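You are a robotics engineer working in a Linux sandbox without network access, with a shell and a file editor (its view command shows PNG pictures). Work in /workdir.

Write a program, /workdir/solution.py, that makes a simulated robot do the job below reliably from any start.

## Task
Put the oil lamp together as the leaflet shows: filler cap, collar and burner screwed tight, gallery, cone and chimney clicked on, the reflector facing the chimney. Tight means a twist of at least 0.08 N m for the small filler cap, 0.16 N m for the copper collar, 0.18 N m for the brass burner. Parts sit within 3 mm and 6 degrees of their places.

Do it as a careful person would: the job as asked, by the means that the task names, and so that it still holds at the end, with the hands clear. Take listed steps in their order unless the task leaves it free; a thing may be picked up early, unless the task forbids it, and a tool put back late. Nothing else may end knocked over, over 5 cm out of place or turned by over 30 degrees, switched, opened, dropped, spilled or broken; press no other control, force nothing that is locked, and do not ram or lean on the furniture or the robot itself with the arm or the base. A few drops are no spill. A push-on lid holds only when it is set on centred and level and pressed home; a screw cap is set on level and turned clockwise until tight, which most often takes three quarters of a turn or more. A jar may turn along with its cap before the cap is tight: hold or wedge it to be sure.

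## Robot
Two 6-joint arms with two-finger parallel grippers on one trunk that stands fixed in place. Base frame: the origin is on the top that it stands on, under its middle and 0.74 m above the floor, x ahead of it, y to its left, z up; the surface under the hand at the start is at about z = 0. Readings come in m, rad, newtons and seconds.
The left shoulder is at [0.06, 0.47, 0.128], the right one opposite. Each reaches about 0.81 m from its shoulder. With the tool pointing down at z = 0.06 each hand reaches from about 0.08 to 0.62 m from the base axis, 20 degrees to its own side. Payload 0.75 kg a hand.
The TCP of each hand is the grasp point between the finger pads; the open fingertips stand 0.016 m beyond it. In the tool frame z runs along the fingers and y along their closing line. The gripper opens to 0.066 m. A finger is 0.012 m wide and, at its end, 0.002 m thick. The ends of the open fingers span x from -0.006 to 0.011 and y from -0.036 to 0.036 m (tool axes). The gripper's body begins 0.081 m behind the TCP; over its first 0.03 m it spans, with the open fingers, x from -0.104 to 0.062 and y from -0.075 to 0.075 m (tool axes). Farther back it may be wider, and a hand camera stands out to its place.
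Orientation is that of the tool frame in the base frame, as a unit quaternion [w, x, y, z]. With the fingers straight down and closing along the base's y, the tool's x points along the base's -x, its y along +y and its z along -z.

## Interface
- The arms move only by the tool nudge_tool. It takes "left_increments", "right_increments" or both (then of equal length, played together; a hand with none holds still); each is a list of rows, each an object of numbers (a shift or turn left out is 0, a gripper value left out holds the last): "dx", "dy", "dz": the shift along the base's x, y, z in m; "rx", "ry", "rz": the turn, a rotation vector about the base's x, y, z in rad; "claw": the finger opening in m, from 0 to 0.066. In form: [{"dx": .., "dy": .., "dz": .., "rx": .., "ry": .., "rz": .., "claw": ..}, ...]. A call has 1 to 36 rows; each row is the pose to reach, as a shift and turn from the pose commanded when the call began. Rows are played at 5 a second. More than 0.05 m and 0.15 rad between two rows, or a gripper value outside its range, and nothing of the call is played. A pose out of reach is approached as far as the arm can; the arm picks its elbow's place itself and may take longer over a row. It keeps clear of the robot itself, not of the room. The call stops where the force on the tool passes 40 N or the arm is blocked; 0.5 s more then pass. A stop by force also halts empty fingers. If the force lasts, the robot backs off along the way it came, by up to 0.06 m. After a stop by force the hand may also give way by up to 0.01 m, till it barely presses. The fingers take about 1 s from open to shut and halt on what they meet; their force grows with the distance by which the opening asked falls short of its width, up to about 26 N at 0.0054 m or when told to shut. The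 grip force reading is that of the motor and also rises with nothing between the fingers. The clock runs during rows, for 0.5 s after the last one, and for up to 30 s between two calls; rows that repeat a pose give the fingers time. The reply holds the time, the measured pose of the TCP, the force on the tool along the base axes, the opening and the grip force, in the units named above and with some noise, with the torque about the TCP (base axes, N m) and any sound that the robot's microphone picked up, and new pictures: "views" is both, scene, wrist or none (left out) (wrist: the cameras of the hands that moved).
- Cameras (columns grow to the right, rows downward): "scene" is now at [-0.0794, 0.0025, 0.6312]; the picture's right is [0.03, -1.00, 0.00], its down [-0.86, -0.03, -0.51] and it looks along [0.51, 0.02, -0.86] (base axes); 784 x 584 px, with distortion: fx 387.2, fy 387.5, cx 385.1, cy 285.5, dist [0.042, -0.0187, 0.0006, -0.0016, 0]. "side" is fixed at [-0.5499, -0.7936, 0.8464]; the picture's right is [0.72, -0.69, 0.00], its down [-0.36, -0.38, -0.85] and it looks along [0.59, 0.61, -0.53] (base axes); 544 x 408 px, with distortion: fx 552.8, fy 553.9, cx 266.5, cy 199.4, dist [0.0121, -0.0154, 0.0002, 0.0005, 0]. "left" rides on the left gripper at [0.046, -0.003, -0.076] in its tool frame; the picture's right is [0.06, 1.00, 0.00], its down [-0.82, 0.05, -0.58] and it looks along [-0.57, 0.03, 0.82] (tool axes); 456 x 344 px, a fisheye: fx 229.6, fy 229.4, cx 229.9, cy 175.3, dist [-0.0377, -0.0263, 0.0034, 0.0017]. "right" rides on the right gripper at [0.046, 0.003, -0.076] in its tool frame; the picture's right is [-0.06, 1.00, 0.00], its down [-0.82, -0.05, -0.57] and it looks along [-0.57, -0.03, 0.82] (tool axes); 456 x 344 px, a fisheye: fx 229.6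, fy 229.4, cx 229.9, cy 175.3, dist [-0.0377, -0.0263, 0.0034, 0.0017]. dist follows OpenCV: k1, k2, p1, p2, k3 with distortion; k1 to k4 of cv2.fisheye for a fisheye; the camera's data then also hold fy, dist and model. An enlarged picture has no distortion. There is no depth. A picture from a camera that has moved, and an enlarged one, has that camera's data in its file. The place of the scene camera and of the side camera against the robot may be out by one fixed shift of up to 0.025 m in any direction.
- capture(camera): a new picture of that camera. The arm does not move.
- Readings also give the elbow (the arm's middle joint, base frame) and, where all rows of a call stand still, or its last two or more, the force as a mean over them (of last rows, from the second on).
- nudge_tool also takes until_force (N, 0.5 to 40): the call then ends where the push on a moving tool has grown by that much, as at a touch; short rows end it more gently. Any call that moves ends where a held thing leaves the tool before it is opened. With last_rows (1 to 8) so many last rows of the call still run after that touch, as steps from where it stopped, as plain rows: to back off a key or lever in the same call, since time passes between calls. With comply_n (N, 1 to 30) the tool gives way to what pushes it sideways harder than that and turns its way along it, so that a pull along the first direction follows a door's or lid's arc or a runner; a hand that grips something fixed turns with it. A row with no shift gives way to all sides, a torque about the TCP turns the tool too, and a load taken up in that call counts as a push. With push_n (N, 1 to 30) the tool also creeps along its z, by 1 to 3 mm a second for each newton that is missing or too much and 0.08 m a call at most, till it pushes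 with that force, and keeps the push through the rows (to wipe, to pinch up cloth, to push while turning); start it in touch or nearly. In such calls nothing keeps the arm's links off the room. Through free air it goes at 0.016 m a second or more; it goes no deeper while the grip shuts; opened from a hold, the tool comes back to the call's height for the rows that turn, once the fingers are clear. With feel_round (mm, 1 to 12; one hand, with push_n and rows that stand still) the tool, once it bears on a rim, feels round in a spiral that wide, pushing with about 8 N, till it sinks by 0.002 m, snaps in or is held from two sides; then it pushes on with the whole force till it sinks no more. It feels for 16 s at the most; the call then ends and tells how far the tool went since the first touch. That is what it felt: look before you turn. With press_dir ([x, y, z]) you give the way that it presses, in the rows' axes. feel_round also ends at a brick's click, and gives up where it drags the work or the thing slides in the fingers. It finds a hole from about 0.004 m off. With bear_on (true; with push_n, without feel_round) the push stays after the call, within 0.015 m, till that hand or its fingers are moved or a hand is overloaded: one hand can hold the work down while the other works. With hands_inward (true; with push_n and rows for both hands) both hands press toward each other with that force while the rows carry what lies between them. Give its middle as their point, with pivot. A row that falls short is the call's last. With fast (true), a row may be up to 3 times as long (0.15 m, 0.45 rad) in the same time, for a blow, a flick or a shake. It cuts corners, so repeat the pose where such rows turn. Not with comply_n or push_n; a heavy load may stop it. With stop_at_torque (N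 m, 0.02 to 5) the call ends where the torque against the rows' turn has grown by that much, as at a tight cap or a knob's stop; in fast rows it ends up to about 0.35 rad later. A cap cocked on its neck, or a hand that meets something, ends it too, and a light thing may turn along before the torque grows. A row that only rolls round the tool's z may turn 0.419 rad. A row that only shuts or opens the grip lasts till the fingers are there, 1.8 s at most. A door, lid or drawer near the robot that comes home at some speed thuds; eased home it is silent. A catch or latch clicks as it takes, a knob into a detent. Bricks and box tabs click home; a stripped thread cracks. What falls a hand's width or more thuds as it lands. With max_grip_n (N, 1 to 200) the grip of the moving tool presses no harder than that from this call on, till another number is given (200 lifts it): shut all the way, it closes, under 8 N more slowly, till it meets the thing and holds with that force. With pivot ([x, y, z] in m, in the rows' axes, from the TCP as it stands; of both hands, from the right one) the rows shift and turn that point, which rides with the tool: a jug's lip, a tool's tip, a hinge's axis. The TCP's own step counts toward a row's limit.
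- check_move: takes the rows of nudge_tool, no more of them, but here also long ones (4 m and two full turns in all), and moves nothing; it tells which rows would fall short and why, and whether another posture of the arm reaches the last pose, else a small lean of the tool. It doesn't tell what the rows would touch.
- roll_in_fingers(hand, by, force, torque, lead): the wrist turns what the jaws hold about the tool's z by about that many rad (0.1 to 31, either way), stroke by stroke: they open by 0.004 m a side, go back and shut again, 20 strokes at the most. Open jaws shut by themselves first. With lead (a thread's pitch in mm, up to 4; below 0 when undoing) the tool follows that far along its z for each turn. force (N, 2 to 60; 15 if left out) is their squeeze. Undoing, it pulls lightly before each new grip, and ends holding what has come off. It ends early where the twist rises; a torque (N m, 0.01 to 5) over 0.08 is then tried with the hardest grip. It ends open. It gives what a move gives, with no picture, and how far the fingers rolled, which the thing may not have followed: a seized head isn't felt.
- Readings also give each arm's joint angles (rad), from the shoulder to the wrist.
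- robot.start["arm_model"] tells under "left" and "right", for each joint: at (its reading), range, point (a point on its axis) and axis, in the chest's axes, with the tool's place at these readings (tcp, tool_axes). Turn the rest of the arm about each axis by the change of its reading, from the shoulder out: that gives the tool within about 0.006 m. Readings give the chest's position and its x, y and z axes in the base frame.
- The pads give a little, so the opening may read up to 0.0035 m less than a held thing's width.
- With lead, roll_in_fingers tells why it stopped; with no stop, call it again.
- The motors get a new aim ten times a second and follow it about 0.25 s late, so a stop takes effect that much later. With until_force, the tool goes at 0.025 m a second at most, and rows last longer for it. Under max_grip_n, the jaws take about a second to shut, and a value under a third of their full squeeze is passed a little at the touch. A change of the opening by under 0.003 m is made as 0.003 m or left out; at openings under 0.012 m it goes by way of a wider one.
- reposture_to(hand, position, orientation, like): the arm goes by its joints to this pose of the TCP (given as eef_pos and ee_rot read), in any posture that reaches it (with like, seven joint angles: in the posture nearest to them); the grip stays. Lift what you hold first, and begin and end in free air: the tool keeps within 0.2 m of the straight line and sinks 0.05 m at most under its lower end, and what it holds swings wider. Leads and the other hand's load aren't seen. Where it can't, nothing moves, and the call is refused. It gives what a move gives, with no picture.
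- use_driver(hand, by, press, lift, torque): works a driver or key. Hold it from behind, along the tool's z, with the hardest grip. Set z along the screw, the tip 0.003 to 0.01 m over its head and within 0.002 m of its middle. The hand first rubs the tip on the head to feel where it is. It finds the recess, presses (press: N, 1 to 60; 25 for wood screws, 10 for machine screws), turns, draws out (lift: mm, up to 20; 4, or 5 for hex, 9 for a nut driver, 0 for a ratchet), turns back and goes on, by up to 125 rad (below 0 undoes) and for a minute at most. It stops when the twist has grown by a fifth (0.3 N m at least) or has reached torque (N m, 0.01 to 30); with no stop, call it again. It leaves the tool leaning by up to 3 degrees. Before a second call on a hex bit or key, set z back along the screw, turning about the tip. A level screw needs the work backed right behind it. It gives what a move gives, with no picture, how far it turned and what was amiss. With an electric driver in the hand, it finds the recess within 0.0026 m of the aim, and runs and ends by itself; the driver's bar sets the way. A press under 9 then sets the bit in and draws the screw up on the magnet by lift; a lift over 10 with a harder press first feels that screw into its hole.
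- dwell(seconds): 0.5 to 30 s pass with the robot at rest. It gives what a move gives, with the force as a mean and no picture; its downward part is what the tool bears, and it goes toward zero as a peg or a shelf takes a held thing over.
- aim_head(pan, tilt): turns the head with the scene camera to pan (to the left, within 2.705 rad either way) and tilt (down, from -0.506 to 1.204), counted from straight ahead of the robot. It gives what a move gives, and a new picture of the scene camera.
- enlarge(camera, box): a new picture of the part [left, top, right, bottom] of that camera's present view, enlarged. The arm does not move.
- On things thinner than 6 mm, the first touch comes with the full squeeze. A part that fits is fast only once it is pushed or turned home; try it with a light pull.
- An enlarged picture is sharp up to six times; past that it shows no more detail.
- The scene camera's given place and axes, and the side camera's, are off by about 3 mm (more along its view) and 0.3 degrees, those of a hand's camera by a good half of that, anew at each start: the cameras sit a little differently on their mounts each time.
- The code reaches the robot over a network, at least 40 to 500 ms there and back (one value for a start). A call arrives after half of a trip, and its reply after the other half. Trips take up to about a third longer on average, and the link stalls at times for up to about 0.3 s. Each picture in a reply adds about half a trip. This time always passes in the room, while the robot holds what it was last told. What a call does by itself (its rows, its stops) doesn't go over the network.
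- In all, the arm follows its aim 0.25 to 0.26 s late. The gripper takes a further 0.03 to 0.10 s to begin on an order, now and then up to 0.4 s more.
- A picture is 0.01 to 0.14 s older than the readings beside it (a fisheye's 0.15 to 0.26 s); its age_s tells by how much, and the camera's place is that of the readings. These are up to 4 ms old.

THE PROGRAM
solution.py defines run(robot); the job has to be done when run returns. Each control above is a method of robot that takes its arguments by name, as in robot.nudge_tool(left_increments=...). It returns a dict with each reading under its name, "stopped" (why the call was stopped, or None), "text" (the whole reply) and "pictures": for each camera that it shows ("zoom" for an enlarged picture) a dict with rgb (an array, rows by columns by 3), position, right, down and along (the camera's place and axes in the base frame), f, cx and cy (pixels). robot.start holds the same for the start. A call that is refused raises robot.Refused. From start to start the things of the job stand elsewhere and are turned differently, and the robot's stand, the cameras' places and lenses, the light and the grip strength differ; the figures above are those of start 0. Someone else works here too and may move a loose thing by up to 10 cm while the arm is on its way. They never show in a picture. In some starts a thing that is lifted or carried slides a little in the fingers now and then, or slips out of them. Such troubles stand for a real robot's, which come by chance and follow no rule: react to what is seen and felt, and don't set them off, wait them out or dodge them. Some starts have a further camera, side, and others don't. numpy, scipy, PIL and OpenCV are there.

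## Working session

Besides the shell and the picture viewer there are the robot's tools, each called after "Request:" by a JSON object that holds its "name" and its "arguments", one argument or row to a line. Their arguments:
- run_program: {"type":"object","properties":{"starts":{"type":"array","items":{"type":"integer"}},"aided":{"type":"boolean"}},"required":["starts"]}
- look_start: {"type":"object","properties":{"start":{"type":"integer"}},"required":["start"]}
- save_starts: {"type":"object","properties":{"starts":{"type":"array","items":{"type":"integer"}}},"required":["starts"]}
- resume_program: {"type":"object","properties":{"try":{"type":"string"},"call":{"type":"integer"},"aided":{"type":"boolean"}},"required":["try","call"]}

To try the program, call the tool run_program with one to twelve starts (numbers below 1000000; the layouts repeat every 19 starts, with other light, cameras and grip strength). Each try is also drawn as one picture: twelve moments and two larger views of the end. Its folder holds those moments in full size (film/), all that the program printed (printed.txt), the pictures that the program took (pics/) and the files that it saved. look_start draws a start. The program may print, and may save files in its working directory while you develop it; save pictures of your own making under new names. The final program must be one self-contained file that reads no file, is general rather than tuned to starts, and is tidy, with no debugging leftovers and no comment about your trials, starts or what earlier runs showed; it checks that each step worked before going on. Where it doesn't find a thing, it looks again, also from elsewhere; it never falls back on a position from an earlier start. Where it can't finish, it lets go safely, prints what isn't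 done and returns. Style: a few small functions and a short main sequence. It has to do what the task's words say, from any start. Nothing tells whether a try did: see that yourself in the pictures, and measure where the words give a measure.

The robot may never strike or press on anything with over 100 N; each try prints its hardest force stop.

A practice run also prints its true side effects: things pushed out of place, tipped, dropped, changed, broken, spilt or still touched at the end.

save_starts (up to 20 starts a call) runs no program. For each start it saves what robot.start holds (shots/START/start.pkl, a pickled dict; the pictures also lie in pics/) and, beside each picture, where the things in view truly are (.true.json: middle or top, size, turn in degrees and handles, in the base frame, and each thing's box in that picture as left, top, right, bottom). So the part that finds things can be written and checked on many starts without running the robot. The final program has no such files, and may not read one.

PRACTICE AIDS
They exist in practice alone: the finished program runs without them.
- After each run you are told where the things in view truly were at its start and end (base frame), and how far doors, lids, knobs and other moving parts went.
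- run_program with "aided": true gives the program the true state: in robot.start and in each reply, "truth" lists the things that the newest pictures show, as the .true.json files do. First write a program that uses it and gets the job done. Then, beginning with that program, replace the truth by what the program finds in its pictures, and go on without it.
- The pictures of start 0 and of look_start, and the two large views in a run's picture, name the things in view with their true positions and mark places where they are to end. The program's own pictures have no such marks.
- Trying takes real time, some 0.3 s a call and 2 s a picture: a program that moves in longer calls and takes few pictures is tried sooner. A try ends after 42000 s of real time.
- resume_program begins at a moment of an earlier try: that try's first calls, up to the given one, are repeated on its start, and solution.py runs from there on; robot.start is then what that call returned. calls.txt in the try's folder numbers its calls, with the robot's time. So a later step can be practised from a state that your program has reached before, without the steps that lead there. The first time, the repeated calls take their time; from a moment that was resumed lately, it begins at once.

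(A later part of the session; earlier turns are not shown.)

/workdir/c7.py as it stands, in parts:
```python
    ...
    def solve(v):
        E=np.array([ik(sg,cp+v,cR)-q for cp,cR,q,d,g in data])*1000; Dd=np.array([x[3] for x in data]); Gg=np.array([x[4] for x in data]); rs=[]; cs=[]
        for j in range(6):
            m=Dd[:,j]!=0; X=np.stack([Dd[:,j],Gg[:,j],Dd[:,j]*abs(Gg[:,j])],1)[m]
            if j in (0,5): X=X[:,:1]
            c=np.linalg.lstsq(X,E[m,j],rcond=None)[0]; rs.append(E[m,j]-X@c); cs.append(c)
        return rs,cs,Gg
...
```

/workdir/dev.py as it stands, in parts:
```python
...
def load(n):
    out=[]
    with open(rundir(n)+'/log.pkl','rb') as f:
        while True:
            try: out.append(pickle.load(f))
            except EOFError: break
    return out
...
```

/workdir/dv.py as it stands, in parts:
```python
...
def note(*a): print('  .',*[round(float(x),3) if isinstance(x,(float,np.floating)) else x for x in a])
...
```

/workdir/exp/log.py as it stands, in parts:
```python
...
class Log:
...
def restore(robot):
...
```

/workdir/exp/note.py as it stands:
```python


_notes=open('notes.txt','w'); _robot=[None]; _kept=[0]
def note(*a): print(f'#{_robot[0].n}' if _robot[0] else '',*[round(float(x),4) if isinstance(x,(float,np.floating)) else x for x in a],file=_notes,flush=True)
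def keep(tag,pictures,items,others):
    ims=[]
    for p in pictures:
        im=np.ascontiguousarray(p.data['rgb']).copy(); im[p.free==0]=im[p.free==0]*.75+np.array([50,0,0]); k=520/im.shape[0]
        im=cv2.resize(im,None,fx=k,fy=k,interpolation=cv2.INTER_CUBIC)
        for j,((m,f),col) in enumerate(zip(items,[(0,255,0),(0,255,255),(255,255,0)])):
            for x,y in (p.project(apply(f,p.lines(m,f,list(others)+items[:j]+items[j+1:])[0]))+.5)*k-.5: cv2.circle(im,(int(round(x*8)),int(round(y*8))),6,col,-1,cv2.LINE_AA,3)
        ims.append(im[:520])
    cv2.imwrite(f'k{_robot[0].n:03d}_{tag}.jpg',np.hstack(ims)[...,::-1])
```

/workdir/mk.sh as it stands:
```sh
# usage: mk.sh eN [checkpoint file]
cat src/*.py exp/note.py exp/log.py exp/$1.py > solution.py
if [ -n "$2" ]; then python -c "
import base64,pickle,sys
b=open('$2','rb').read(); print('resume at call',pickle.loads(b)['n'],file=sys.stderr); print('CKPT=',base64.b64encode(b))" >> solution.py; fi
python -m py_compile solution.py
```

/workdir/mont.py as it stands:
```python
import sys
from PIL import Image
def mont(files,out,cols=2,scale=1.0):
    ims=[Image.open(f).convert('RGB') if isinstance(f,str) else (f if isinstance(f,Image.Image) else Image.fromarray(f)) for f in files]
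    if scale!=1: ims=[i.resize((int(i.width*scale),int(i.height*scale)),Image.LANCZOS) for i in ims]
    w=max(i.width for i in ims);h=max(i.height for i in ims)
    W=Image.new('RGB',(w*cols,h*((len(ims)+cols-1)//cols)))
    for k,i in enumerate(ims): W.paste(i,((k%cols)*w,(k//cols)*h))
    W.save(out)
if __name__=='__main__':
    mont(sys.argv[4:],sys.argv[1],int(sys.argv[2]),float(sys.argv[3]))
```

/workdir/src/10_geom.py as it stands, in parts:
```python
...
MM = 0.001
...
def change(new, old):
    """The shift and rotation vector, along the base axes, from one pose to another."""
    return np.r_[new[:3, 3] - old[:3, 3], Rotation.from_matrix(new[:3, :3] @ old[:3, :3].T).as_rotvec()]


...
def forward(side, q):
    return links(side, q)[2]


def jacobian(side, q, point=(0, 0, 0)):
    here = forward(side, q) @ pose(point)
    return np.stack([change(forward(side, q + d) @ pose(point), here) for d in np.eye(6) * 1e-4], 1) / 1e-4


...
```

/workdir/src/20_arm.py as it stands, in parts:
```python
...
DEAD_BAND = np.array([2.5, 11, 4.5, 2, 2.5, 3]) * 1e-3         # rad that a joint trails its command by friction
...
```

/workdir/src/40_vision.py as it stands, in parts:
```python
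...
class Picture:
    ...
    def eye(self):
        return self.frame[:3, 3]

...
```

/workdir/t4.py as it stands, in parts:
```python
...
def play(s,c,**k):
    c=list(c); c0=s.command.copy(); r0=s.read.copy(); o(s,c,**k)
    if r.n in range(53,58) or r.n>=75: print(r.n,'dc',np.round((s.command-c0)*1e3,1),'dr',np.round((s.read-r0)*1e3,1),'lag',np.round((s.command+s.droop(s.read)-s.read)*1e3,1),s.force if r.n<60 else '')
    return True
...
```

View /workdir/start0/pics/000_scene.png

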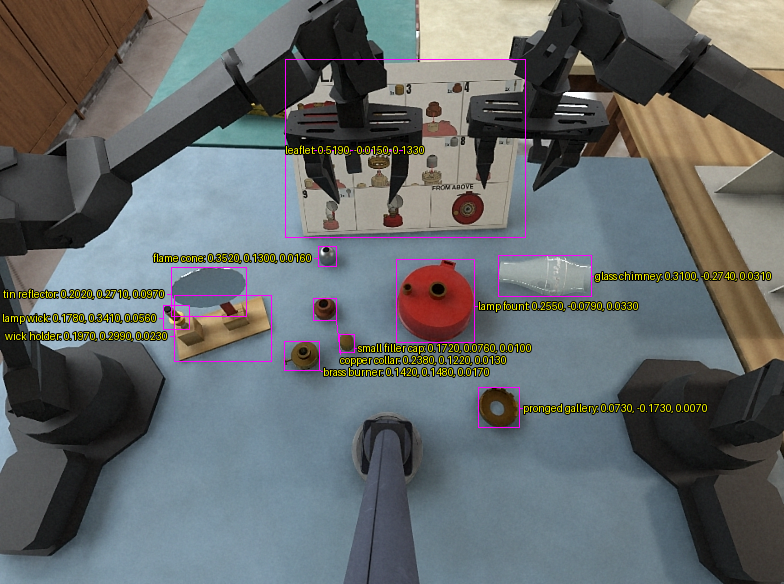

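```bash
cd /workdir && cat runs/024_start5/notes.txt | tail -90; ls runs/024_start5 runs/024_start5/pics | head -80; ls v | head -100; cat dev.py
```

```text
#6 holder 0.7381 0.1747 0.7381 True [0.25 0.3  0.  ]
#8 fount view 0.9076 [ 6.51 -3.64 -1.45  2.27 -4.95 -2.91]
#10 fount view 0.8682 [-6.36  2.61 -4.73  0.95  0.1  -0.17]
#12 fount view 0.9539 [-0.2  -1.31  2.06 -0.61  0.41  0.07]
#14 fount view 0.9385 [ 0.04  1.48 -0.47 -0.06  0.27 -0.25]
#16 fount view 0.8736 [ 0.42 -2.04  0.53 -0.28  0.46  0.05]
#18 fount view 0.9302 [-0.9  -0.18 -0.02 -0.05  1.15 -0.07]
#20 fount view 0.9256 [-0.58 -0.01 -0.61 -0.23  0.1   0.33]
#23 fount view 0.942 [-6.62  6.9   0.64  0.31  1.13  1.11]
#25 fount view 0.9209 [ 5.08  1.84  1.66  0.72 -0.14 -0.22]
#27 fount view 0.8582 [-0.34  0.82  1.66  0.25  0.15 -0.08]
#29 fount view 0.9321 [ 1.72 -0.39  0.9  -0.14 -0.32 -0.26]
#31 fount view 0.9559 [-0.47 -0.3  -1.15 -0.26 -0.34  0.1 ]
#33 fount view 0.9502 [ 0.08  0.6   0.09 -0.03  0.07 -0.16]
#35 fount view 0.9127 [ 0.01  1.16  0.94  0.19  0.06 -0.21]
#36 misses [0.09 1.1  1.37 0.74 0.72 0.77 1.92 0.94 0.5  0.39 0.43 0.79 0.82 0.45 0.75] [-39.54   0.63   1.77 106.44  -1.1    0.06   1.08  -0.06  -3.51  -3.02  -1.27   0.     4.72   0.12   2.44 -39.86   3.08  32.7    0.35  -1.13  -0.66  -1.45  -2.59   0.41 -12.09 -10.21   6.1   -1.88
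  -4.19   2.57]
#38 fount 0.8857 0.8857 0.8857 True [ 0.23  0.05 -0.  ]
#39 holder 0.7467 0.1922 0.7467 True [0.23 0.29 0.  ]
#40 chimney 0.7291 0.2543 0.7291 True [ 0.26 -0.15  0.05]
#41 gallery 0.2536 0.2536 0.2536 True [ 0.16 -0.13 -0.  ]
#42 gallery 0.3063 0.3063 0.3063 False [0.39 0.28 0.  ]
#43 gallery 0.823 0.823 0.823 True [ 0.43 -0.31  0.  ]
#44 burner 0.9424 0.9424 0.9424 True [ 0.16 -0.12  0.  ]
#45 collar 0.8802 0.8802 0.8802 True [0.39 0.27 0.  ]
#46 cone 0.8607 0.8607 0.8607 True [0.39 0.07 0.  ]
#47 cap 0.83 0.83 0.83 True [0.08 0.26 0.  ]
#47 MISSING []
#47 CKPT survey
#47 work place 0.0195 [0.23 0.03] -80.0 [0.23 0.05] -109.3559
#49 locate fount 0.9713 [ 1.04  0.36  0.61 -0.06 -0.31 -0.24]
#50    creep [-1.84 -1.86 -3.31]
#51    creep [-0.    0.04  0.69]
#52 locate fount 0.9817 [-1.54 -1.05 -0.21 -0.2   0.05  0.11]
#53    creep [ 0.26  0.16 -0.92]
#54 grip fount 0.0296
#59 [ 0.23  0.03 -0.  ]
#61 fount 0.8968 0.8968 0.8968 True [ 0.23  0.04 -0.  ]
#62    T fount [0.232, 0.043, 0.033] -109.0 0 
#62 CKPT placed
#64 locate cap 0.78 [-0.66 -3.42  1.69  0.04  0.48 -0.03]
#65    creep [-1.09  1.31  4.39]
#66    creep [-0.23  0.52  0.26]
#67 locate cap 0.72 [-0.4   0.48  0.07  0.03  0.37 -0.04]
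#68    creep [-0.07  0.43 -0.21]
#69 grip cap 0.0232
#73   lamp left 0.95 [-0.2  -0.23  1.43  0.06  0.34  0.03]
#74   lamp right 0.9443 [ 0.63  1.32 -0.13 -0.03 -0.81 -0.16]
#74   part 0.859 moved [0.29 0.69 0.91 0.21 0.31 0.  ] on lamp [-3.82 -2.2  97.94] 0.5401
#74 CKPT cap_over
#75    creep [-0.77 -0.67 -9.67]
#76    creep [ 0.39 -0.2  -0.48]
#77    creep [ 0.51 -0.32  0.02]
#78    creep [ 0.55 -0.6   1.71]
#79    creep [ 0.27 -1.06  0.39]
#80    creep [-0.26  0.25  0.27]
#81    creep [ 0.06 -1.    0.27]
#82    creep [ 0.26  0.88 -0.11]
#83   lamp left 0.9363 [-0.06  0.12  0.42  0.07  0.08 -0.  ]
#84   lamp right 0.9097 [ 0.93  1.43 -0.64 -0.09 -0.89 -0.18]
#84   part 0.8974 moved [ 0.03 -0.08 -0.09 -0.02 -0.08  0.01] on lamp [ 1.03  0.08 66.55] 0.5544
#85    creep [-0.55  0.34  0.63]
#86    creep [-0.36 -0.   -0.37]
#87    creep [-0.36 -0.   -0.37]
#88    creep [-0.36 -0.   -0.37]
#89    creep [-0.36 -0.   -0.37]
#90    creep [-0.36 -0.   -0.37]
#91    creep [-0.36 -0.   -0.37]
#92    creep [-0.28  1.03 -0.63]
#93   lamp left 0.9461 [-0.07  0.15  0.03  0.06  0.03 -0.  ]
#94   lamp right 0.8956 [ 1.03  1.33 -0.66 -0.13 -0.92 -0.19]
#94   part 0.9103 moved [ 0.09 -0.06 -0.13 -0.01 -0.05  0.01] on lamp [ 0.97  0.76 67.42] 0.466
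#95    creep [-0.4   1.16 -0.41]
#96    creep [-0.4   1.16 -0.41]
#97    creep [ 1.67 -0.52 -0.2 ]
#98    creep [0.93 0.37 0.12]
#99    creep [-0.23 -0.12 -0.08]
#100    creep [ 0.17  0.28 -0.02]
#101    creep [-0.69 -0.13 -0.03]
#102    creep [-0.65 -0.37 -0.04]
#103   lamp left 0.9639 [ 0.38  0.11 -0.1  -0.03  0.01 -0.06]
#104   lamp right 0.8856 [ 0.61  1.18 -0.53 -0.12 -0.92 -0.15]
#104   part 0.84 moved [-0.06  0.05  0.1   0.01  0.04  0.01] on lamp [-0.31  0.04 67.27] 0.2422
#105 sunk [-0.41 -1.34 56.38]
#106   lamp left 0.9568 [-0.54  0.09  0.48 -0.04  0.12 -0.04]
#107   lamp right 0.9101 [ 0.44  1.17 -0.77 -0.09 -1.01  0.1 ]
#107   part 0.8182 moved [ 0.17 -0.27  0.16 -0.87 -0.49  0.02] on lamp [-0.22 -0.68 56.12] 0.5321
#108    T cap [0.23, 0.097, 0.067] 137.0 0 
#108    T fount [0.231, 0.043, 0.033] -109.0 0 
#108 CKPT cap_in
runs/024_start5:
calls.txt
ck_cap_in.pkl
ck_cap_over.pkl
ck_placed.pkl
ck_survey.pkl
film
film.png
k049_locate.jpg
k052_locate.jpg
k064_locate.jpg
k067_locate.jpg
k074_watch.jpg
k084_watch.jpg
k094_watch.jpg
k104_watch.jpg
k107_watch.jpg
log.pkl
notes.txt
pics
printed.txt
solution.py

runs/024_start5/pics:
000_left.json
000_left.png
000_right.json
000_right.png
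000_scene.json
000_scene.png
000_side.json
000_side.png
004_scene.json
004_scene.png
005_zoom.json
005_zoom.png
006_scene.json
006_scene.png
007_zoom.json
007_zoom.png
010_zoom.json
010_zoom.png
012_zoom.json
012_zoom.png
015_zoom.json
015_zoom.png
018_zoom.json
018_zoom.png
020_zoom.json
020_zoom.png
023_zoom.json
023_zoom.png
025_zoom.json
025_zoom.png
029_zoom.json
029_zoom.png
032_zoom.json
032_zoom.png
035_zoom.json
035_zoom.png
037_zoom.json
037_zoom.png
040_zoom.json
040_zoom.png
043_zoom.json
043_zoom.png
045_zoom.json
045_zoom.png
048_scene.json
048_scene.png
049_zoom.json
049_zoom.png
050_zoom.json
050_zoom.png
051_zoom.json
051_zoom.png
053_zoom.json
053_zoom.png
054_zoom.json
054_zoom.png
a.png
b.png
m0.png
m1.png
m2.png
import pickle, json, glob, os, numpy as np, cv2
from PIL import Image
from mont import mont
np.set_printoptions(precision=4,suppress=True,linewidth=200)
def rundir(n):
    return sorted(glob.glob(f'/workdir/runs/{n:03d}_*'))[0] if isinstance(n,int) else n
def load(n):
    out=[]
    with open(rundir(n)+'/log.pkl','rb') as f:
        while True:
            try: out.append(pickle.load(f))
            except EOFError: break
    return out
def pic(n,call,cam=None):
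    fs=sorted(glob.glob(rundir(n)+f'/pics/{call:03d}_{cam or "*"}.png'))
    f=fs[0]; d=json.load(open(f[:-4]+'.json'))
    for k in ('position','right','down','along','dist'):
        if k in d: d[k]=np.array(d[k])
    d['rgb']=np.array(Image.open(f).convert('RGB')); return d

def dec(p):
    p=dict(p); p['rgb']=cv2.imdecode(p['rgb'],cv2.IMREAD_COLOR); return p
def P(L,call,cam=None):
    d=[r for n,_,_,r in L if n==call][0]['pictures']
    return dec(d[cam] if cam else list(d.values())[0])
```

```bash
cd /workdir && cat > t6.py <<'E'
from dv import *
L=load('runs/024_start5')
last=None
for n,name,kw,r in L:
    if name=='nudge_tool' and 'left_increments' in kw and n>=63:
        q=np.array(r['left_joint angles'])[[0,1,3,4,5,6]]
        rows=kw['left_increments']; e=rows[-1]; d=np.array([e[k] for k in('dx','dy','dz','rx','ry','rz')])
        if last is not None:
            J=jacobian(1,q); dq=np.linalg.solve(J,d)
            print(n,len(rows),'cart',d*1000,'cmd dq',(dq*1000).round(1),'got',((q-last)*1000).round(0),'dp',(np.array(r['left_eef_pos'])-lp)*1000, round(r['time_s'],1))
        last=q; lp=np.array(r['left_eef_pos'])
print(L[80][3]['text'])
E
python t6.py
```

```text
65 4 cart [ -1.66  -1.58 -30.13  15.28  17.3  -10.64] cmd dq [  -7.3  100.5   36.    10.3 -122.5  -14.3] got [   0.   92.   43.    5. -120.   -5.] dp [ -2.6  -1.7 -30.2] 123.6
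66 2 cart [ -0.68   1.47   7.41 -21.23   8.37   1.61] cmd dq [ -5.9 -40.7   4.5  13.2  14.4 -13.7] got [ -5. -26.   6.  12.   5. -13.] dp [-0.6  1.3  4. ] 124.6
68 4 cart [ -1.77   0.37 -25.13  13.09  14.26  -7.19] cmd dq [  -4.6   87.8   29.9   10.1 -105.1  -12.3] got [ -4.  66.  33.  11. -96.  -8.] dp [ -1.9   0.6 -21.7] 126.2
69 2 cart [0. 0. 0. 0. 0. 0.] cmd dq [-0.  0.  0.  0.  0. -0.] got [-2.  2.  3.  0. -5.  0.] dp [ 0.2  0.3 -0.7] 127.6
70 4 cart [  2.51  -0.21  52.3  -10.31 -14.33  19.65] cmd dq [   1.1 -125.  -101.9   -4.   217.2    6.5] got [   0. -134.  -82.   -2.  227.    2.] dp [ 2.8  3.4 47.2] 129.2
71 7 cart [ 151.45 -164.4    50.8   -24.73  -22.06  551.9 ] cmd dq [ -177.5   624.7 -1067.3    -1.5   445.    334.3] got [-345.  555. -818.  -10.  244.  190.] dp [ 150.8 -165.    50.3] 131.3
75 5 cart [ -0.58  -1.55 -26.34   4.3    1.16 -12.84] cmd dq [  2.9  36.   41.   -3.3 -73.   -2. ] got [  2.  33.  26.   0. -65.   0.] dp [  0.8  -3.8 -21.3] 138.8
76 2 cart [-0.68 -0.98 -8.7  10.7   0.73 -0.24] cmd dq [  4.1  18.8   3.4  -4.2 -11.5   6.6] got [  5.  16.  10.  -7. -17.  10.] dp [-1.3 -0.9 -9.1] 139.8
77 2 cart [ 0.46 -0.38  0.04 -1.84 -2.3  -0.82] cmd dq [ 0.  -0.  -0.  -1.6 -2.6  0.1] got [0. 1. 0. 0. 0. 0.] dp [-0.1  0.1 -0.5] 140.8
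78 2 cart [ 0.25 -0.21  0.02 -1.02 -1.23 -0.44] cmd dq [ 0.  -0.  -0.  -0.9 -1.4  0. ] got [0. 4. 0. 0. 0. 0.] dp [ 0.   0.2 -1.7] 141.8
79 2 cart [  2.36  -0.53   9.96 -18.04   1.14  12.65] cmd dq [ -8.6 -17.3 -10.6   9.1  11.7  -0.5] got [-2.  0. -5.  0. 10.  2.] dp [0.4 0.4 1.3] 142.8
80 2 cart [ 0.41 -1.45  0.05 -7.24 -2.05 -0.39] cmd dq [ 0.  -0.1 -0.1  0.7 -7.3  0. ] got [-2.  0.  0.  7. -5. -7.] dp [ 0.5 -1.1  0. ] 143.8
81 2 cart [-0.39  1.01 -0.05  5.03  1.95  0.46] cmd dq [-0.   0.1  0.1  0.1  5.3 -0.1] got [-1.  0.  0.  0.  5.  2.] dp [-0.2  1.2  0. ] 144.8
82 2 cart [-0.37 -1.33 -0.02 -6.76  1.87  1.03] cmd dq [-0.  -0.1 -0.1  4.5 -5.4 -0.2] got [ 0.  0. -2.  6. -7. -4.] dp [-0.3 -1.6  0.3] 145.7
85 2 cart [ 0.78  1.38  0.06  7.1  -3.92 -1.78] cmd dq [ 0.   0.1  0.1 -6.7  4.9  0.3] got [ 0.  0.  0. -5.  2.  0.] dp [ 0.8  0.5 -0.1] 147.5
86 2 cart [-1.11 -0.1  -0.1  -0.68  5.59  2.06] cmd dq [-0.   0.  -0.   5.9  1.5 -0.3] got [ 0.  0. -3.  0.  7.  2.] dp [-0.1  0.3  1. ] 148.5
87 2 cart [-0.13 -0.05 -0.01 -0.29  0.68  0.26] cmd dq [-0.  -0.  -0.   0.8 -0.  -0. ] got [0. 0. 0. 0. 0. 0.] dp [0. 0. 0.] 149.5
88 2 cart [-0.13 -0.05 -0.01 -0.28  0.66  0.26] cmd dq [-0.  -0.  -0.   0.8 -0.  -0. ] got [0. 0. 0. 0. 0. 2.] dp [0. 0. 0.] 150.6
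89 2 cart [-0.13 -0.05 -0.01 -0.27  0.64  0.25] cmd dq [-0.  -0.  -0.   0.8 -0.  -0. ] got [0. 0. 0. 0. 0. 0.] dp [0. 0. 0.] 151.6
90 2 cart [-0.13 -0.05 -0.01 -0.27  0.64  0.25] cmd dq [-0.  -0.  -0.   0.8 -0.  -0. ] got [0. 0. 0. 0. 0. 0.] dp [0. 0. 0.] 152.6
91 2 cart [-0.13 -0.05 -0.01 -0.27  0.64  0.25] cmd dq [-0.  -0.  -0.   0.7  0.  -0. ] got [0. 0. 0. 0. 0. 0.] dp [0. 0. 0.] 153.6
92 2 cart [-0.13 -0.05 -0.01 -0.27  0.64  0.25] cmd dq [-0.  -0.  -0.   0.7 -0.  -0. ] got [ 0.  0.  0.  4. -3.  0.] dp [-0.1 -0.9  0.2] 154.6
95 2 cart [-0.3   0.78 -0.03  3.91  1.53  0.33] cmd dq [-0.   0.   0.1  0.1  4.1 -0.1] got [0. 0. 0. 0. 0. 0.] dp [0. 0. 0.] 156.3
96 2 cart [-0.2   0.52 -0.02  2.6   1.02  0.22] cmd dq [-0.   0.   0.   0.   2.7 -0. ] got [0. 0. 0. 0. 0. 0.] dp [0. 0. 0.] 157.3
97 2 cart [-0.2   0.52 -0.02  2.6   1.02  0.22] cmd dq [-0.   0.   0.   0.   2.7 -0. ] got [ 0.  0.  1.  5.  8. -4.] dp [-1.8  1.7 -0.3] 158.3
98 2 cart [ 1.42 -0.86  0.13 -4.12 -7.14 -2.35] cmd dq [ 0.  -0.1 -0.1 -5.6 -6.4  0.3] got [ 0.  0.  0. -2. -5.  0.] dp [ 0.6 -0.9 -0.3] 159.3
99 2 cart [ 0.59  0.23  0.05  1.27 -3.   -1.15] cmd dq [ 0.   0.   0.  -3.5  0.   0.2] got [ 0.  0.  0. -5.  0.  0.] dp [1.1 0.4 0.3] 160.3
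100 2 cart [-1.46 -0.57 -0.13 -3.11  7.36  2.83] cmd dq [-0.1 -0.  -0.   8.6 -0.  -0.4] got [ 0.  0.  0.  3. -2.  4.] dp [-0.4 -0.3 -0.1] 161.3
101 2 cart [ 1.15  0.92  0.1   4.85 -5.77 -2.35] cmd dq [ 0.   0.   0.1 -7.7  2.2  0.3] got [ 0.  0.  0. -5.  0.  0.] dp [0.8 0.3 0.1] 162.3
102 2 cart [-1.32 -0.42 -0.12 -2.33  6.63  2.53] cmd dq [-0.   0.  -0.   7.6  0.4 -0.4] got [0. 0. 0. 0. 2. 0.] dp [0.  0.2 0. ] 163.3
105 5 cart [ -0.52   1.24 -18.6   41.12  17.4   -0.  ] cmd dq [-0.1 47.  -3.5  0.3  1.  -0.3] got [ 0. 26. -1.  4. -2.  0.] dp [ -1.1   0.2 -11. ] 165.6
time_s: 143.8
left_eef_pos: [0.2372, 0.0927, 0.0903]
left_ee_rot: [0.03, 0.529, 0.847, 0.036]
left_force: [0.5, -1.0, -1.4]
left_moment: [0.14, 0.01, -0.01]
left_opening: 0.0232
left_grip_force: 33.0
left_joint angles: [1.176, 0.269, 0.0, 1.686, -0.099, 1.185, 0.096]
left_elbow: [0.1129, 0.344, 0.4009]
right_eef_pos: [0.0712, -0.1095, 0.1149]
right_ee_rot: [0.348, -0.463, 0.815, 0.028]
right_force: [-0.9, 0.6, 2.0]
right_moment: [-0.08, 0.0, -0.06]
right_opening: 0.066
right_grip_force: 0.0
right_joint angles: [1.897, -0.026, 0.0, 2.173, -0.862, 0.977, 1.36]
right_elbow: [0.0431, -0.4211, 0.429]
left joints allow a turn about the tool's z of: [3.142, -2.967]
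chest position: [-0.0001, -0.0001, 0.1281]
chest axes: [[1.0, 0.0, 0.0], [0.0, 1.0, 0.0], [0.0, 0.0, 1.0]]
head pan, tilt: [-0.003, 0.922]
```

```bash
cd /workdir && cat > exp/e12.py <<'E'
def run(robot):
    robot=Log(robot); room,eyes,more=restore(robot)
    A=room.arms[0]; rng=np.random.default_rng(1)
    base=A.command.copy(); J=jacobian(1,A.q)
    for mode in ('plain','roll','uni','uni2','dither'):
        res=[]
        for k in range(9):
            d=np.r_[rng.uniform(-1.5,1.5,2)*MM,0,0,0,0]
            c=base+np.linalg.solve(J,d)
            e=np.array([1,-1,-1,1,1,1])
            if mode=='plain': rows=[c,c]
            if mode=='roll': rows=[c+np.eye(6)[5]*.05,c,c]
            if mode=='uni': rows=[c+e*(2*DEAD_BAND+.008)]*2+[c,c]
            if mode=='uni2': rows=[c+e*(2*DEAD_BAND+.008)]*2+[c+e*(DEAD_BAND+.004),c,c]
            if mode=='dither': rows=[c+e*(DEAD_BAND+.004)*a for a in (1.6,1.6,-1.3,-1.3,1,1,-.7,-.7,.4,-.2,0,0)]
            A.play(rows); res.append(np.r_[change(A.tool,forward(1,c+A.offsets))[:3]*1000,(A.read-c)*1000])
        res=np.array(res)[1:]; note(mode,'mean',res.mean(0),'sd',res.std(0)); note(res)
E
sh mk.sh e12 runs/024_start5/ck_cap_over.pkl
```

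```text
resume at call 74
```

Request:
{"name": "resume_program", "arguments": {
  "try": "024_start5",
  "call": 74,
  "aided": true
}}

```text
start 5: the program ran to its end; ended at 211 s after 45 calls; force stops 0; side effects: filler cap is still touched; picture: runs/025_start5/film.png
truly, at the start (base frame, m): lamp fount middle [0.234, 0.051, 0.033], turned -109.0 degrees; lamp wick middle [0.201, 0.326, 0.056], turned -52.0 degrees; tin reflector middle [0.241, 0.264, 0.097], turned -52.0 degrees; small filler cap middle [0.074, 0.264, 0.01], turned 105.0 degrees; copper collar middle [0.388, 0.277, 0.013], turned 73.0 degrees; brass burner middle [0.156, -0.124, 0.017], turned -111.0 degrees; pronged gallery middle [0.427, -0.298, 0.007], turned 64.0 degrees; flame cone middle [0.382, 0.074, 0.016], turned 132.0 degrees; glass chimney middle [0.259, -0.222, 0.031], turned -162.0 degrees; wick holder middle [0.23, 0.29, 0.023], turned -52.0 degrees; leaflet middle [0.551, 0.107, 0.133], turned -91.0 degrees
truly, at the end (base frame, m): lamp fount middle [0.232, 0.043, 0.033], turned -109.0 degrees; lamp wick middle [0.201, 0.326, 0.056], turned -52.0 degrees; tin reflector middle [0.241, 0.264, 0.097], turned -52.0 degrees; small filler cap middle [0.23, 0.098, 0.106], turned 136.0 degrees; copper collar middle [0.388, 0.277, 0.013], turned 73.0 degrees; brass burner middle [0.156, -0.124, 0.017], turned -111.0 degrees; pronged gallery middle [0.427, -0.298, 0.007], turned 64.0 degrees; flame cone middle [0.382, 0.074, 0.016], turned 132.0 degrees; glass chimney middle [0.259, -0.222, 0.031], turned -162.0 degrees; wick holder middle [0.23, 0.29, 0.023], turned -52.0 degrees; leaflet middle [0.551, 0.107, 0.133], turned -91.0 degrees
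```

```bash
cd /workdir && cat runs/025_start5/notes.txt
```

```text
#83 plain mean [  0.65   1.69 -10.66   0.75  21.36   6.28  -8.5   -2.93   4.52] sd [0.66 0.99 0.14 1.37 3.14 4.7  0.08 1.46 1.38]
#83 [[  0.98   1.94 -10.89  -0.17  21.7    6.7   -8.61  -3.14   3.98]
 [  0.49   3.51 -10.83  -0.69  16.35  14.    -8.61  -5.27   3.44]
 [ -0.63   2.28 -10.72   2.97  18.    11.22  -8.5   -4.56   6.83]
 [  0.66   2.5  -10.56  -0.09  18.79   9.49  -8.48  -3.79   3.78]
 [ -0.06   0.97 -10.54   3.03  22.28   4.51  -8.43  -2.21   6.74]
 [  1.21   0.22 -10.52   0.99  26.1   -0.95  -8.41  -0.56   4.71]
 [  1.3    1.22 -10.53  -0.22  23.35   2.98  -8.39  -1.73   3.48]
 [  1.3    0.91 -10.72   0.17  24.28   2.29  -8.54  -2.19   3.2 ]]
#92 roll mean [ -0.4    0.94 -11.11   4.75  23.94   4.15 -10.45  -1.18  13.64] sd [0.72 0.95 0.23 1.77 3.25 4.22 1.58 1.38 2.61]
#92 [[ -1.27   1.29 -10.53   7.19  19.89   7.84 -12.42  -2.9   15.91]
 [  0.01  -0.11 -11.23   4.85  27.51  -0.45 -10.32  -0.36  14.35]
 [ -1.52   0.73 -11.26   7.32  23.26   5.63 -10.29  -1.87  11.72]
 [ -0.28   2.38 -11.27   2.94  21.27   8.46 -10.34  -1.    12.51]
 [  0.99   0.01 -11.23   2.59  28.6   -2.   -10.33   0.34  16.16]
 [ -0.27   2.37 -11.09   3.01  19.62  10.16 -10.46  -3.43  15.84]
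 [ -0.44   0.91 -11.1    5.81  24.9    2.73 -12.48   0.75  14.63]
 [ -0.44  -0.05 -11.18   4.25  26.45   0.85  -7.    -0.97   8.  ]]
#101 uni mean [-0.78 -0.4  -6.83  4.84 16.22  0.4  -5.89 -0.84  6.2 ] sd [0.25 0.42 0.51 1.05 0.78 2.2  1.72 1.49 1.53]
#101 [[-0.39 -0.52 -6.63  2.87 16.79 -1.18 -3.24  0.02  4.29]
 [-0.8  -1.03 -6.62  4.54 17.1  -1.55 -3.74 -0.92  6.99]
 [-0.42 -0.77 -6.44  4.17 16.86 -1.91 -5.35 -0.01  4.8 ]
 [-0.93  0.01 -6.48  4.68 15.3   0.44 -5.8   1.3   5.23]
 [-0.92 -0.01 -6.68  5.37 14.95  1.69 -7.22 -0.61  6.81]
 [-0.97 -0.55 -6.99  6.62 17.01 -0.14 -8.5  -0.42  8.6 ]
 [-1.16  0.3  -8.11  5.79 15.81  5.41 -7.67 -4.01  8.06]
 [-0.68 -0.61 -6.71  4.7  15.94  0.44 -5.56 -2.09  4.84]]
#110 uni2 mean [-1.   -0.53 -7.    5.75 17.29 -0.59 -6.56  0.4   9.65] sd [0.49 0.19 0.54 0.82 2.24 2.34 1.66 2.18 2.26]
#110 [[-1.77 -0.39 -7.08  7.72 14.83  3.25 -7.43 -2.75 14.44]
 [-1.77 -0.42 -6.16  5.84 13.87  1.41 -3.33 -0.23 10.35]
 [-0.96 -0.61 -7.76  5.18 19.17 -0.68 -5.36  0.    7.88]
 [-0.83 -0.75 -6.77  5.98 17.13 -1.13 -7.36 -0.16 11.6 ]
 [-0.94 -0.64 -6.56  5.13 15.23  0.83 -5.26 -2.21  7.48]
 [-0.36 -0.79 -6.86  4.96 20.07 -5.   -7.3   4.07  8.48]
 [-0.48 -0.39 -6.89  5.58 18.31 -2.38 -8.95  2.46  9.43]
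 [-0.87 -0.24 -7.88  5.6  19.74 -1.04 -7.47  2.03  7.56]]
#119 dither mean [  0.45   1.45 -12.97   1.33  29.17   3.03  -8.22   0.73   4.89] sd [0.4  0.4  0.44 0.75 1.23 1.37 0.56 2.47 1.45]
#119 [[ -0.12   2.1  -12.24   2.03  27.33   3.05  -8.52   4.98   5.04]
 [  1.11   0.75 -12.86   0.84  31.17  -0.08  -8.78   0.53   7.41]
 [  0.12   1.36 -13.07   2.29  29.9    2.45  -8.58   1.78   6.33]
 [  0.95   1.36 -13.29  -0.16  28.57   4.98  -7.22  -3.5    3.2 ]
 [  0.57   1.39 -13.12   1.37  29.19   3.45  -8.75  -0.37   3.82]
 [  0.09   1.67 -12.4    1.57  27.81   2.89  -7.57   2.8    3.77]
 [  0.44   1.1  -13.72   1.85  30.51   3.61  -8.57  -1.72   6.05]
 [  0.41   1.83 -13.08   0.82  28.84   3.9   -7.8    1.3    3.53]]
```

```bash
cd /workdir && cat > t6.py <<'E'
from dv import *
L=load('runs/024_start5')
for n,name,kw,r in L:
    if name=='nudge_tool' and 53<=n<=58:
        h=list(kw)[0].split('_')[0]
        print(n,h,len(kw[h+'_increments']),{k:round(v,4) for k,v in kw[h+'_increments'][-1].items()},[r[h+k] for k in('_eef_pos','_force','_moment','_opening','_grip_force','_joint angles')])
E
python t6.py; grep -n "" runs/024_start5/calls.txt | sed -n 50,62p | cut -c1-200; cat exp/e3.py exp/e6.py
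```

```text
53 right 4 {'dx': -0.0036, 'dy': 0.0012, 'dz': -0.0218, 'rx': 0.0024, 'ry': 0.0003, 'rz': 0.0091} [[0.2261, 0.0517, 0.0731], [1.0, 1.5, 1.7], [-0.11, -0.02, 0.0], 0.052, 0.1, [1.25, 0.754, 0.0, 0.927, 0.033, 1.459, -0.005]]
54 right 2 {'dx': 0.0, 'dy': 0.0, 'dz': 0.0, 'rx': 0.0, 'ry': 0.0, 'rz': 0.0, 'claw': 0.0} [[0.2264, 0.0508, 0.0712], [1.0, 1.4, 7.7], [-0.17, -0.11, 0.0], 0.0296, 32.8, [1.25, 0.757, 0.0, 0.927, 0.035, 1.461, -0.01]]
55 right 5 {'dx': 0.0005, 'dy': -0.0197, 'dz': 0.0044, 'rx': 0.0235, 'ry': -0.03, 'rz': 0.5051} [[0.2264, 0.0349, 0.0698], [3.7, 10.3, 3.8], [-0.08, -0.11, -0.09], 0.0264, 33.3, [1.243, 0.675, 0.0, 1.08, 0.026, 1.374, -0.513]]
56 right 2 {'dx': 0.0018, 'dy': 0.0035, 'dz': -0.0011, 'rx': 0.0106, 'ry': -0.0072, 'rz': -0.0141} [[0.2264, 0.0348, 0.0698], [-0.3, -0.6, 4.3], [0.07, -0.06, 0.0], 0.0264, 32.9, [1.243, 0.675, 0.0, 1.082, 0.024, 1.372, -0.513]]
57 right 2 {'dx': 0.0, 'dy': 0.0, 'dz': 0.0, 'rx': 0.0, 'ry': 0.0, 'rz': 0.0, 'claw': 0.0404} [[0.2267, 0.0356, 0.0698], [0.7, 2.8, 0.9], [-0.09, 0.02, 0.0], 0.0402, 0.1, [1.243, 0.675, 0.0, 1.082, 0.024, 1.368, -0.513]]
58 right 4 {'dx': -0.0012, 'dy': -0.0011, 'dz': 0.0499, 'rx': 0.0043, 'ry': -0.0031, 'rz': 0.0079} [[0.2256, 0.0339, 0.1068], [0.9, 0.3, -2.9], [0.11, 0.0, 0.01], 0.0402, 0.0, [1.246, 0.661, 0.0, 0.981, 0.019, 1.501, -0.506]]
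50:50 99.5 s nudge_tool
51:51 100.5 s nudge_tool
52:52 100.6 s enlarge
53:53 102.3 s nudge_tool
54:54 103.7 s nudge_tool
55:55 105.3 s nudge_tool
56:56 106.3 s nudge_tool
57:57 107.5 s nudge_tool
58:58 108.9 s nudge_tool
59:59 114.2 s nudge_tool
60:60 114.2 s capture
61:61 114.5 s enlarge
62:62 117.1 s capture
def run(robot):
    robot=Log(robot); T=truth(robot.start)
    A=Arm(robot,'right'); L=Arm(robot,'left')
    A.go([0.26,-0.52,0.29]); L.go([0.26,0.52,0.29])
    r=robot.capture(camera='scene'); sc=r['pictures']['scene']; T.update(truth(r))
    for n in ['fount','cap','collar','burner','gallery','cone','chimney','holder','reflector']:
        c=np.array(T[n]['centre'])
        if n=='reflector': c[2]=0.11
        if n=='holder': c[2]=0.04
        zoom(robot,'scene',sc,c,65 if n not in('holder','chimney','fount','reflector') else 0.21*sc['f'])
def run(robot):
    robot,L,R=setup(robot)
    R.travel([R.joints_for(downward(.26,-.5,.28,0))])
    tr(robot,'fount')
    F=tpose(robot,'fount',(0,-.0047,0)); x,y=F[:2,3]
    go(L,downward(x,y,.13,-1.2)); st(L,downward(x,y,.10,-1.2),n=2); st(L,downward(x,y,.070,-1.2),n=2)
    L.play([L.command]*3); show(L,'hold')
    L.grip(0); show(L,'grip'); tr(robot,'fount')
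    for z in (.073,.076,.08,.085,.09):
        st(L,downward(x,y,z,-1.2),n=1); L.play([L.command]*3); show(L,'hold'); tr(robot,'fount')
    robot.capture(camera='left')
    st(L,downward(x,y,.072,-1.2),n=1); L.grip(OPEN); st(L,downward(x,y,.070,-1.2),n=2); L.grip(0); show(L,'grip'); tr(robot,'fount')
    for k in range(1,5):
        st(L,downward(x-.01*k,y+.025*k,.071,-1.2-.25*k),n=1); tr(robot,'fount')
    L.grip(OPEN); show(L,'open'); x-=.04; y+=.1
    st(L,downward(x,y,.12,-2.2),n=1); go(L,downward(.26,.3,.28,-1.5)); tr(robot,'fount')
    # until_force on the table
    go(L,downward(.36,.2,.05,-1.2)); st(L,downward(.36,.2,.03,-1.2),n=2)
    T=downward(.36,.2,.0,-1.2); L.creep(L.joints_for(T),until_force=4); show(L,'until',T)
    for i in range(2): L.play([L.command]*3); show(L,'hold',T)
    st(L,downward(.36,.2,.03,-1.2),n=1);st(L,downward(.36,.2,.03,-1.2),n=1); print(L.band*1000,L.bias*1000)
    go(L,downward(.36,.2,.1,-1.2))
```

View /workdir/runs/024_start5/k052_locate.jpg

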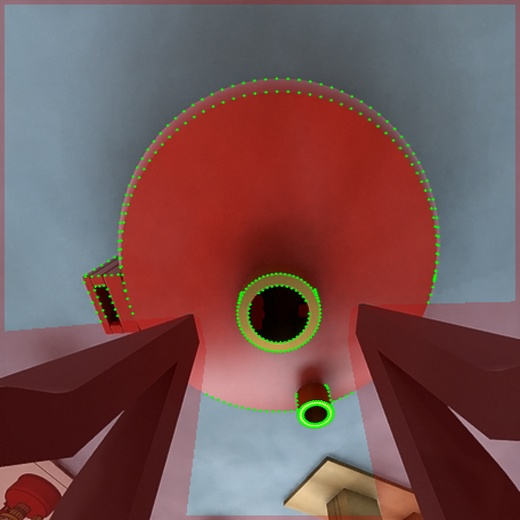

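```bash
cd /workdir && for d in runs/0*; do if grep -q "until_force on the table" $d/solution.py 2>/dev/null; then echo $d; cut -c1-190 $d/printed.txt | head -60; fi; done
```

```text
runs/009_start11
   T fount [0.26, -0.036, 0.033] -40.0 0 
#3  travel p [257.96 -41.05 139.27] [ 0.98 -1.45  9.27 -0.85 -0.68 -0.01] F [ 0.6 -1.5  1.5] M [0.13, 0.0, -0.02] op 0.0661 0.1 
#5  creep p [254.96 -40.31 100.56] [-2.01 -0.71  0.56  0.28  0.05 -0.2 ] F [-2.3  8.1 -2.5] M [-0.07, -0.08, -0.01] op 0.0661 0.0 
#7  creep p [257.87 -39.33  69.13] [ 0.89  0.27 -0.87  0.12  0.18  0.2 ] F [ 2.7 -5.8  1.4] M [0.11, -0.01, 0.0] op 0.0661 0.1 
#8 hold p [257.87 -39.33  69.13]  F [ 2.44 -6.1   0.51] M [0.06, -0.04, -0.03] op 0.0661 0.1 
#9 grip p [257.49 -39.71  70.29]  F [ 0.49 -1.78  0.99] M [-0.13, -0.22, 0.08] op 0.0283 30.0 
   T fount [0.26, -0.036, 0.033] -41.0 0 
#11  creep p [257.4 -39.6  70.3] [ 0.42 -0.   -2.7  -0.05 -0.17  0.7 ] F [-1.9  6.1 -0.7] M [-0.2, 0.18, 0.16] op 0.0283 29.2 
#12 hold p [257.4 -39.6  70.3]  F [-1.95  5.52  0.01] M [-0.18, 0.23, 0.14] op 0.0283 30.0 
   T fount [0.26, -0.036, 0.033] -41.0 0 
#14  creep p [254.94 -38.32  74.71] [-2.04  1.28 -1.29  0.77  0.37 -0.08] F [-0.9  0.4 -6.9] M [0.02, -0.02, -0.02] op 0.0275 30.0 
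#15 hold p [254.94 -38.32  74.71]  F [-0.06  0.15 -5.82] M [0.05, -0.05, 0.01] op 0.0275 29.9 
   T fount [0.258, -0.036, 0.037] -47.0 0 
#17  creep p [256.5  -41.15  78.91] [-0.48 -1.55 -1.09 -0.02  0.12 -0.24] F [-2.3  4.2 -7.3] M [-0.08, -0.05, 0.02] op 0.0275 30.5 
#18 hold p [256.5  -41.15  78.91]  F [-1.59  3.83 -7.23] M [-0.09, -0.06, -0.03] op 0.0275 30.4 
   T fount [0.26, -0.039, 0.041] -47.0 1 
#20  creep p [257.86 -38.74  79.15] [ 0.88  0.86 -5.85  0.49  0.16  0.03] F [ 0.7 -1.8 -6.8] M [-0.11, 0.0, 0.0] op 0.0275 30.5 
#21 hold p [257.86 -38.63  79.25]  F [ 0.94 -1.78 -6.78] M [-0.12, -0.03, 0.02] op 0.0275 30.1 
   T fount [0.261, -0.036, 0.041] -47.0 1 
#23  creep p [255.22 -36.51  80.65] [-1.76  3.09 -9.35  1.3   0.16  0.13] F [ 1.9 -2.5 -8.1] M [-0.14, -0.01, 0.0] op 0.0275 29.9 
#24 hold p [255.22 -36.52  80.74]  F [ 1.   -2.47 -8.55] M [-0.1, 0.04, -0.03] op 0.0275 30.4 
   T fount [0.258, -0.033, 0.043] -47.0 1 
#27  creep p [256.39 -39.32  72.57] [-0.59  0.28  0.57 -0.41 -0.21  0.08] F [  3.5 -11.4  -5.8] M [0.09, 0.0, -0.02] op 0.0275 30.1 
#30  creep p [257.61 -40.83  72.46] [ 0.63 -1.23  2.46 -0.55 -0.14 -0.03] F [-1.5  4.2 -1. ] M [-0.01, -0.05, 0.03] op 0.0655 0.0 
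#31 grip p [257.31 -40.62  71.98]  F [-1.77  4.05  0.13] M [-0.13, -0.24, 0.01] op 0.0275 30.2 
   T fount [0.26, -0.038, 0.033] -46.0 0 
#33  creep p [246.07 -17.04  71.41] [-0.9  -2.44  0.41 -0.26  0.05 -0.1 ] F [ 3.1 -8.4 -3.1] M [0.09, 0.01, 0.04] op 0.0275 30.0 
   T fount [0.25, -0.016, 0.033] -61.0 0 
#35  creep p [237.42  11.8   71.9 ] [ 0.45  1.4   0.9  -0.18 -0.35  0.63] F [ 3.3 -8.1 -3.2] M [-0.02, 0.17, 0.13] op 0.0275 30.4 
   T fount [0.242, 0.012, 0.033] -74.0 0 
#37  creep p [226.06  31.99  71.59] [-0.92 -3.41  0.59 -0.36  0.01 -0.05] F [ 2.1 -8.3 -3.4] M [0.07, 0.2, 0.07] op 0.0275 29.8 
   T fount [0.231, 0.031, 0.033] -89.0 0 
#39  creep p [216.95  58.45  71.88] [-0.03 -1.95  0.88 -0.52 -0.24 -0.25] F [ 1.7 -7.9 -2.5] M [0.13, 0.14, 0.1] op 0.0275 29.3 
   T fount [0.222, 0.057, 0.034] -103.0 0 
#41 open p [218.31  60.03  73.27]  F [ 1.49 -4.14 -1.54] M [-0.11, 0.0, 0.03] op 0.0655 0.0 
#42  creep p [216.01  65.61 119.6 ] [-0.97  5.21 -0.4   0.24 -0.06 -0.22] F [ 0.5 -1.2 -2.8] M [-0.08, -0.03, 0.0] op 0.0655 0.1 
#43  travel p [262.48 296.43 279.01] [ 2.48 -3.57 -0.99  0.23  0.08 -0.48] F [ 2.2 -2.1  1.9] M [-0.09, -0.06, 0.02] op 0.0655 0.1 
   T fount [0.222, 0.057, 0.033] -103.0 0 
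#45  travel p [364.07 200.6   56.26] [ 4.07  0.6   6.26 -0.25 -0.47 -0.27] F [ 0.3 -0.7  1.7] M [0.05, 0.06, -0.03] op 0.0655 0.0 
#47  creep p [360.08 201.17  33.3 ] [ 0.08  1.17  3.3   0.06 -0.31  0.24] F [ 3.5 -2.9 -1.6] M [0.06, 0.13, 0.07] op 0.0655 0.0 
#48 until p [360.48 198.5   16.68] [ 0.48 -1.5  16.68  0.04 -0.02 -0.46] F [ 0.7 -0.8  0.7] M [-0.11, -0.02, 0.04] op 0.0653 0.0 {'stopped': "stopped in row 4 (left hand): the force on the t
#49 hold p [360.36 198.61  16.71] [ 0.36 -1.39 16.71  0.09  0.04 -0.46] F [ 1.97 -1.47  0.65] M [-0.06, -0.04, 0.01] op 0.0653 0.0 
#50 hold p [360.36 198.61  16.71] [ 0.36 -1.39 16.71  0.09  0.04 -0.46] F [ 2.34 -2.02  0.34] M [-0.08, -0.04, 0.04] op 0.0653 0.1 
#51  creep p [363.04 200.35  36.89] [ 3.04  0.35  6.89 -0.03 -0.06  0.01] F [ 0.7  0.3 -3. ] M [-0.06, -0.12, -0.04] op 0.0655 0.0 
#52  creep p [360.32 197.95  33.78] [ 0.32 -2.05  3.78 -0.32 -0.26 -0.01] F [ 0.3 -0.6  1.2] M [0.07, 0.05, -0.02] op 0.0655 0.0 
[ 3.15 11.97  8.18  6.    4.94  4.53] [  3.16   9.18  16.23   0.   -20.87   3.1 ]
#53  travel p [357.29 200.95  93.27] [-2.71  0.95 -6.73  0.53  0.68 -0.12] F [-0.6 -0.1 -2.8] M [-0.08, -0.12, 0.02] op 0.0655 0.0 
```

```bash
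cd /workdir && cat exp/e9.py; for d in runs/0*; do if [ -f $d/solution.py ] && tail -5 $d/solution.py | grep -qF "$(tail -1 exp/e9.py)"; then echo $d; cut -c1-220 $d/printed.txt | head -50; fi; done
```

```text
def run(robot):
    robot,L,R=setup(robot)
    go(R,downward(.26,-.5,.28,0))
    for roll in ():
        T=pose((.2,-.05,.33),(turn(z=-np.pi/2)@turn(y=np.pi-80*DEG)@turn(z=(roll-31)*DEG))[:3,:3])
        go(L,T); zoomat(robot,'scene',apply(T,[0,0,-.12]),190)
    go(L,downward(.2,.3,.33,-.9))
    W=[.281,.294,.06]; F=[.274,.22,.11]
    for tg,az,tilt,roll,d,half in ((W,-20,45,0,.17,95),(F,-25,50,0,.25,125),(F,-55,20,0,.26,110),(F,-95,15,0,.27,100),(F,-130,25,0,.29,100)):
        T=aim(tg,az,tilt,roll,d)
        if inverse(1,T) is None: print('no',az); continue
        go(L,T); zoomat(robot,'left',tg,half)
    go(L,downward(.26,.5,.28,0))
    C=[.408,-.323,.035]
    for az,tilt,roll,d in ((20,0,0,.25),(0,50,0,.25),(70,35,0,.25),(-30,35,0,.25)):
        T=aim(C,az,tilt,roll,d)
        if inverse(-1,T) is None: print('no',az); continue
        go(R,T); zoomat(robot,'right',C,100)
runs/018_start11
#1  travel p [ 262.03 -497.95  276.69] [ 2.03  2.05 -3.31 -0.51  0.4   0.14] F [3.3 0.2 1.8] M [0.06, 0.14, 0.01] op 0.0661 0.1 
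#2  travel p [202.4  -52.8  322.32] [ 2.4  -2.8  -7.68  0.42  0.32  0.58] F [ 2.7 -5.1  0. ] M [0.03, -0.04, -0.14] op 0.0661 0.1 
#5  travel p [203.81 -52.86 324.88] [ 3.81 -2.86 -5.12 -0.86 -0.3   1.07] F [ 1.6 -4.1  0.3] M [0.02, -0.01, 0.01] op 0.0661 0.0 
#8  travel p [200.23 296.98 319.6 ] [  0.23  -3.02 -10.4    1.19   0.4   -0.02] F [-0.8 -0.7 -2.7] M [-0.09, -0.01, -0.07] op 0.0661 0.1 
#9  travel p [203.67 320.49 129.43] [ 1.19 -2.09 -4.96  0.47  0.53  0.74] F [-0.5 -2.2  0.1] M [0.02, -0.01, 0.11] op 0.0661 0.1 
Traceback (most recent call last):
  File "solution.py", line 327, in run
    go(L,T); zoomat(robot,'left',tg,half)
    ~~^^^^^
  File "solution.py", line 278, in go
    A.travel([A.joints_for(T)],**kw); show(A,t+' travel',T)
    ~~~~~~~~^^^^^^^^^^^^^^^^^^^^^^^^
  File "solution.py", line 242, in travel
    raise Trouble(f"the {self.name} hand was stopped: {self.reply['stopped']}")
<run_path>.Trouble: the left hand was stopped: None
runs/019_start11
#1  travel p [ 261.92 -498.43  277.08] [ 1.92  1.57 -2.92 -0.42  0.24  0.1 ] F [2.8 0.2 1.1] M [0.02, 0.03, 0.01] op 0.0661 0.1 
#2  travel p [204.29 297.64 325.78] [ 4.29 -2.36 -4.22  0.74 -0.32  0.29] F [ 2.1 -2.7  2.5] M [0.09, 0.07, -0.03] op 0.0661 0.1 
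#3  travel p [234.69 310.34 130.07] [ 3.49 -1.78 -6.22  0.71  0.43  0.95] F [ 0.6 -2.1  1. ] M [0.07, 0.06, 0.1] op 0.0661 0.0 
#6  travel p [161.52 273.29 213.03] [ 4.18 -1.11 -8.36  1.17  0.26  0.38] F [ 0.5 -0.5 -1.7] M [-0.05, 0.05, -0.07] op 0.0661 0.0 
#9  travel p [239.94 267.72 273.67] [ 0.8  -2.07 -5.81  0.77 -0.44  0.28] F [-2.1  2.1 -3.1] M [-0.05, -0.09, 0.01] op 0.0661 0.0 
#12  travel p [278.05 268.58 286.85] [-0.31 -1.23 -6.35  0.31 -1.    0.43] F [-1.7  1.4 -1.9] M [-0.07, -0.07, -0.02] op 0.0661 0.1 
#15  travel p [330.41 290.77 294.14] [-3.06 -0.11 -3.97 -0.07 -1.49  0.53] F [-3.7  0.8 -3.2] M [0.02, -0.08, 0.05] op 0.0661 0.0 
#18  travel p [261.93 498.92 274.35] [ 1.93 -1.08 -5.65  0.64  0.55 -0.34] F [2.6 1.  2.5] M [-0.01, 0.13, -0.02] op 0.0661 0.0 
#19  travel p [ 409.27 -321.21  205.76] [-1.17  0.91  0.56 -0.37 -0.22 -0.09] F [-3.4 -1.6 -0.6] M [-0.11, 0.1, -0.04] op 0.0661 0.1 
#22  travel p [ 281.01 -321.    144.19] [ 1.73  2.   -2.19 -0.21  0.58 -0.83] F [0.9 2.5 0.6] M [-0.07, 0.01, -0.1] op 0.0661 0.1 
#25  travel p [ 375.09 -411.9   172.52] [-0.25  0.84 -3.38 -0.97 -0.78 -0.46] F [-2.7  0.8 -1.6] M [-0.1, -0.05, -0.06] op 0.0661 0.1 
#28  travel p [ 325.28 -276.3   173.54] [-0.01 -1.05 -2.36  0.49  0.36 -0.21] F [-1.2 -2.9 -0.8] M [0.12, 0.02, 0.09] op 0.0661 0.0 
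```

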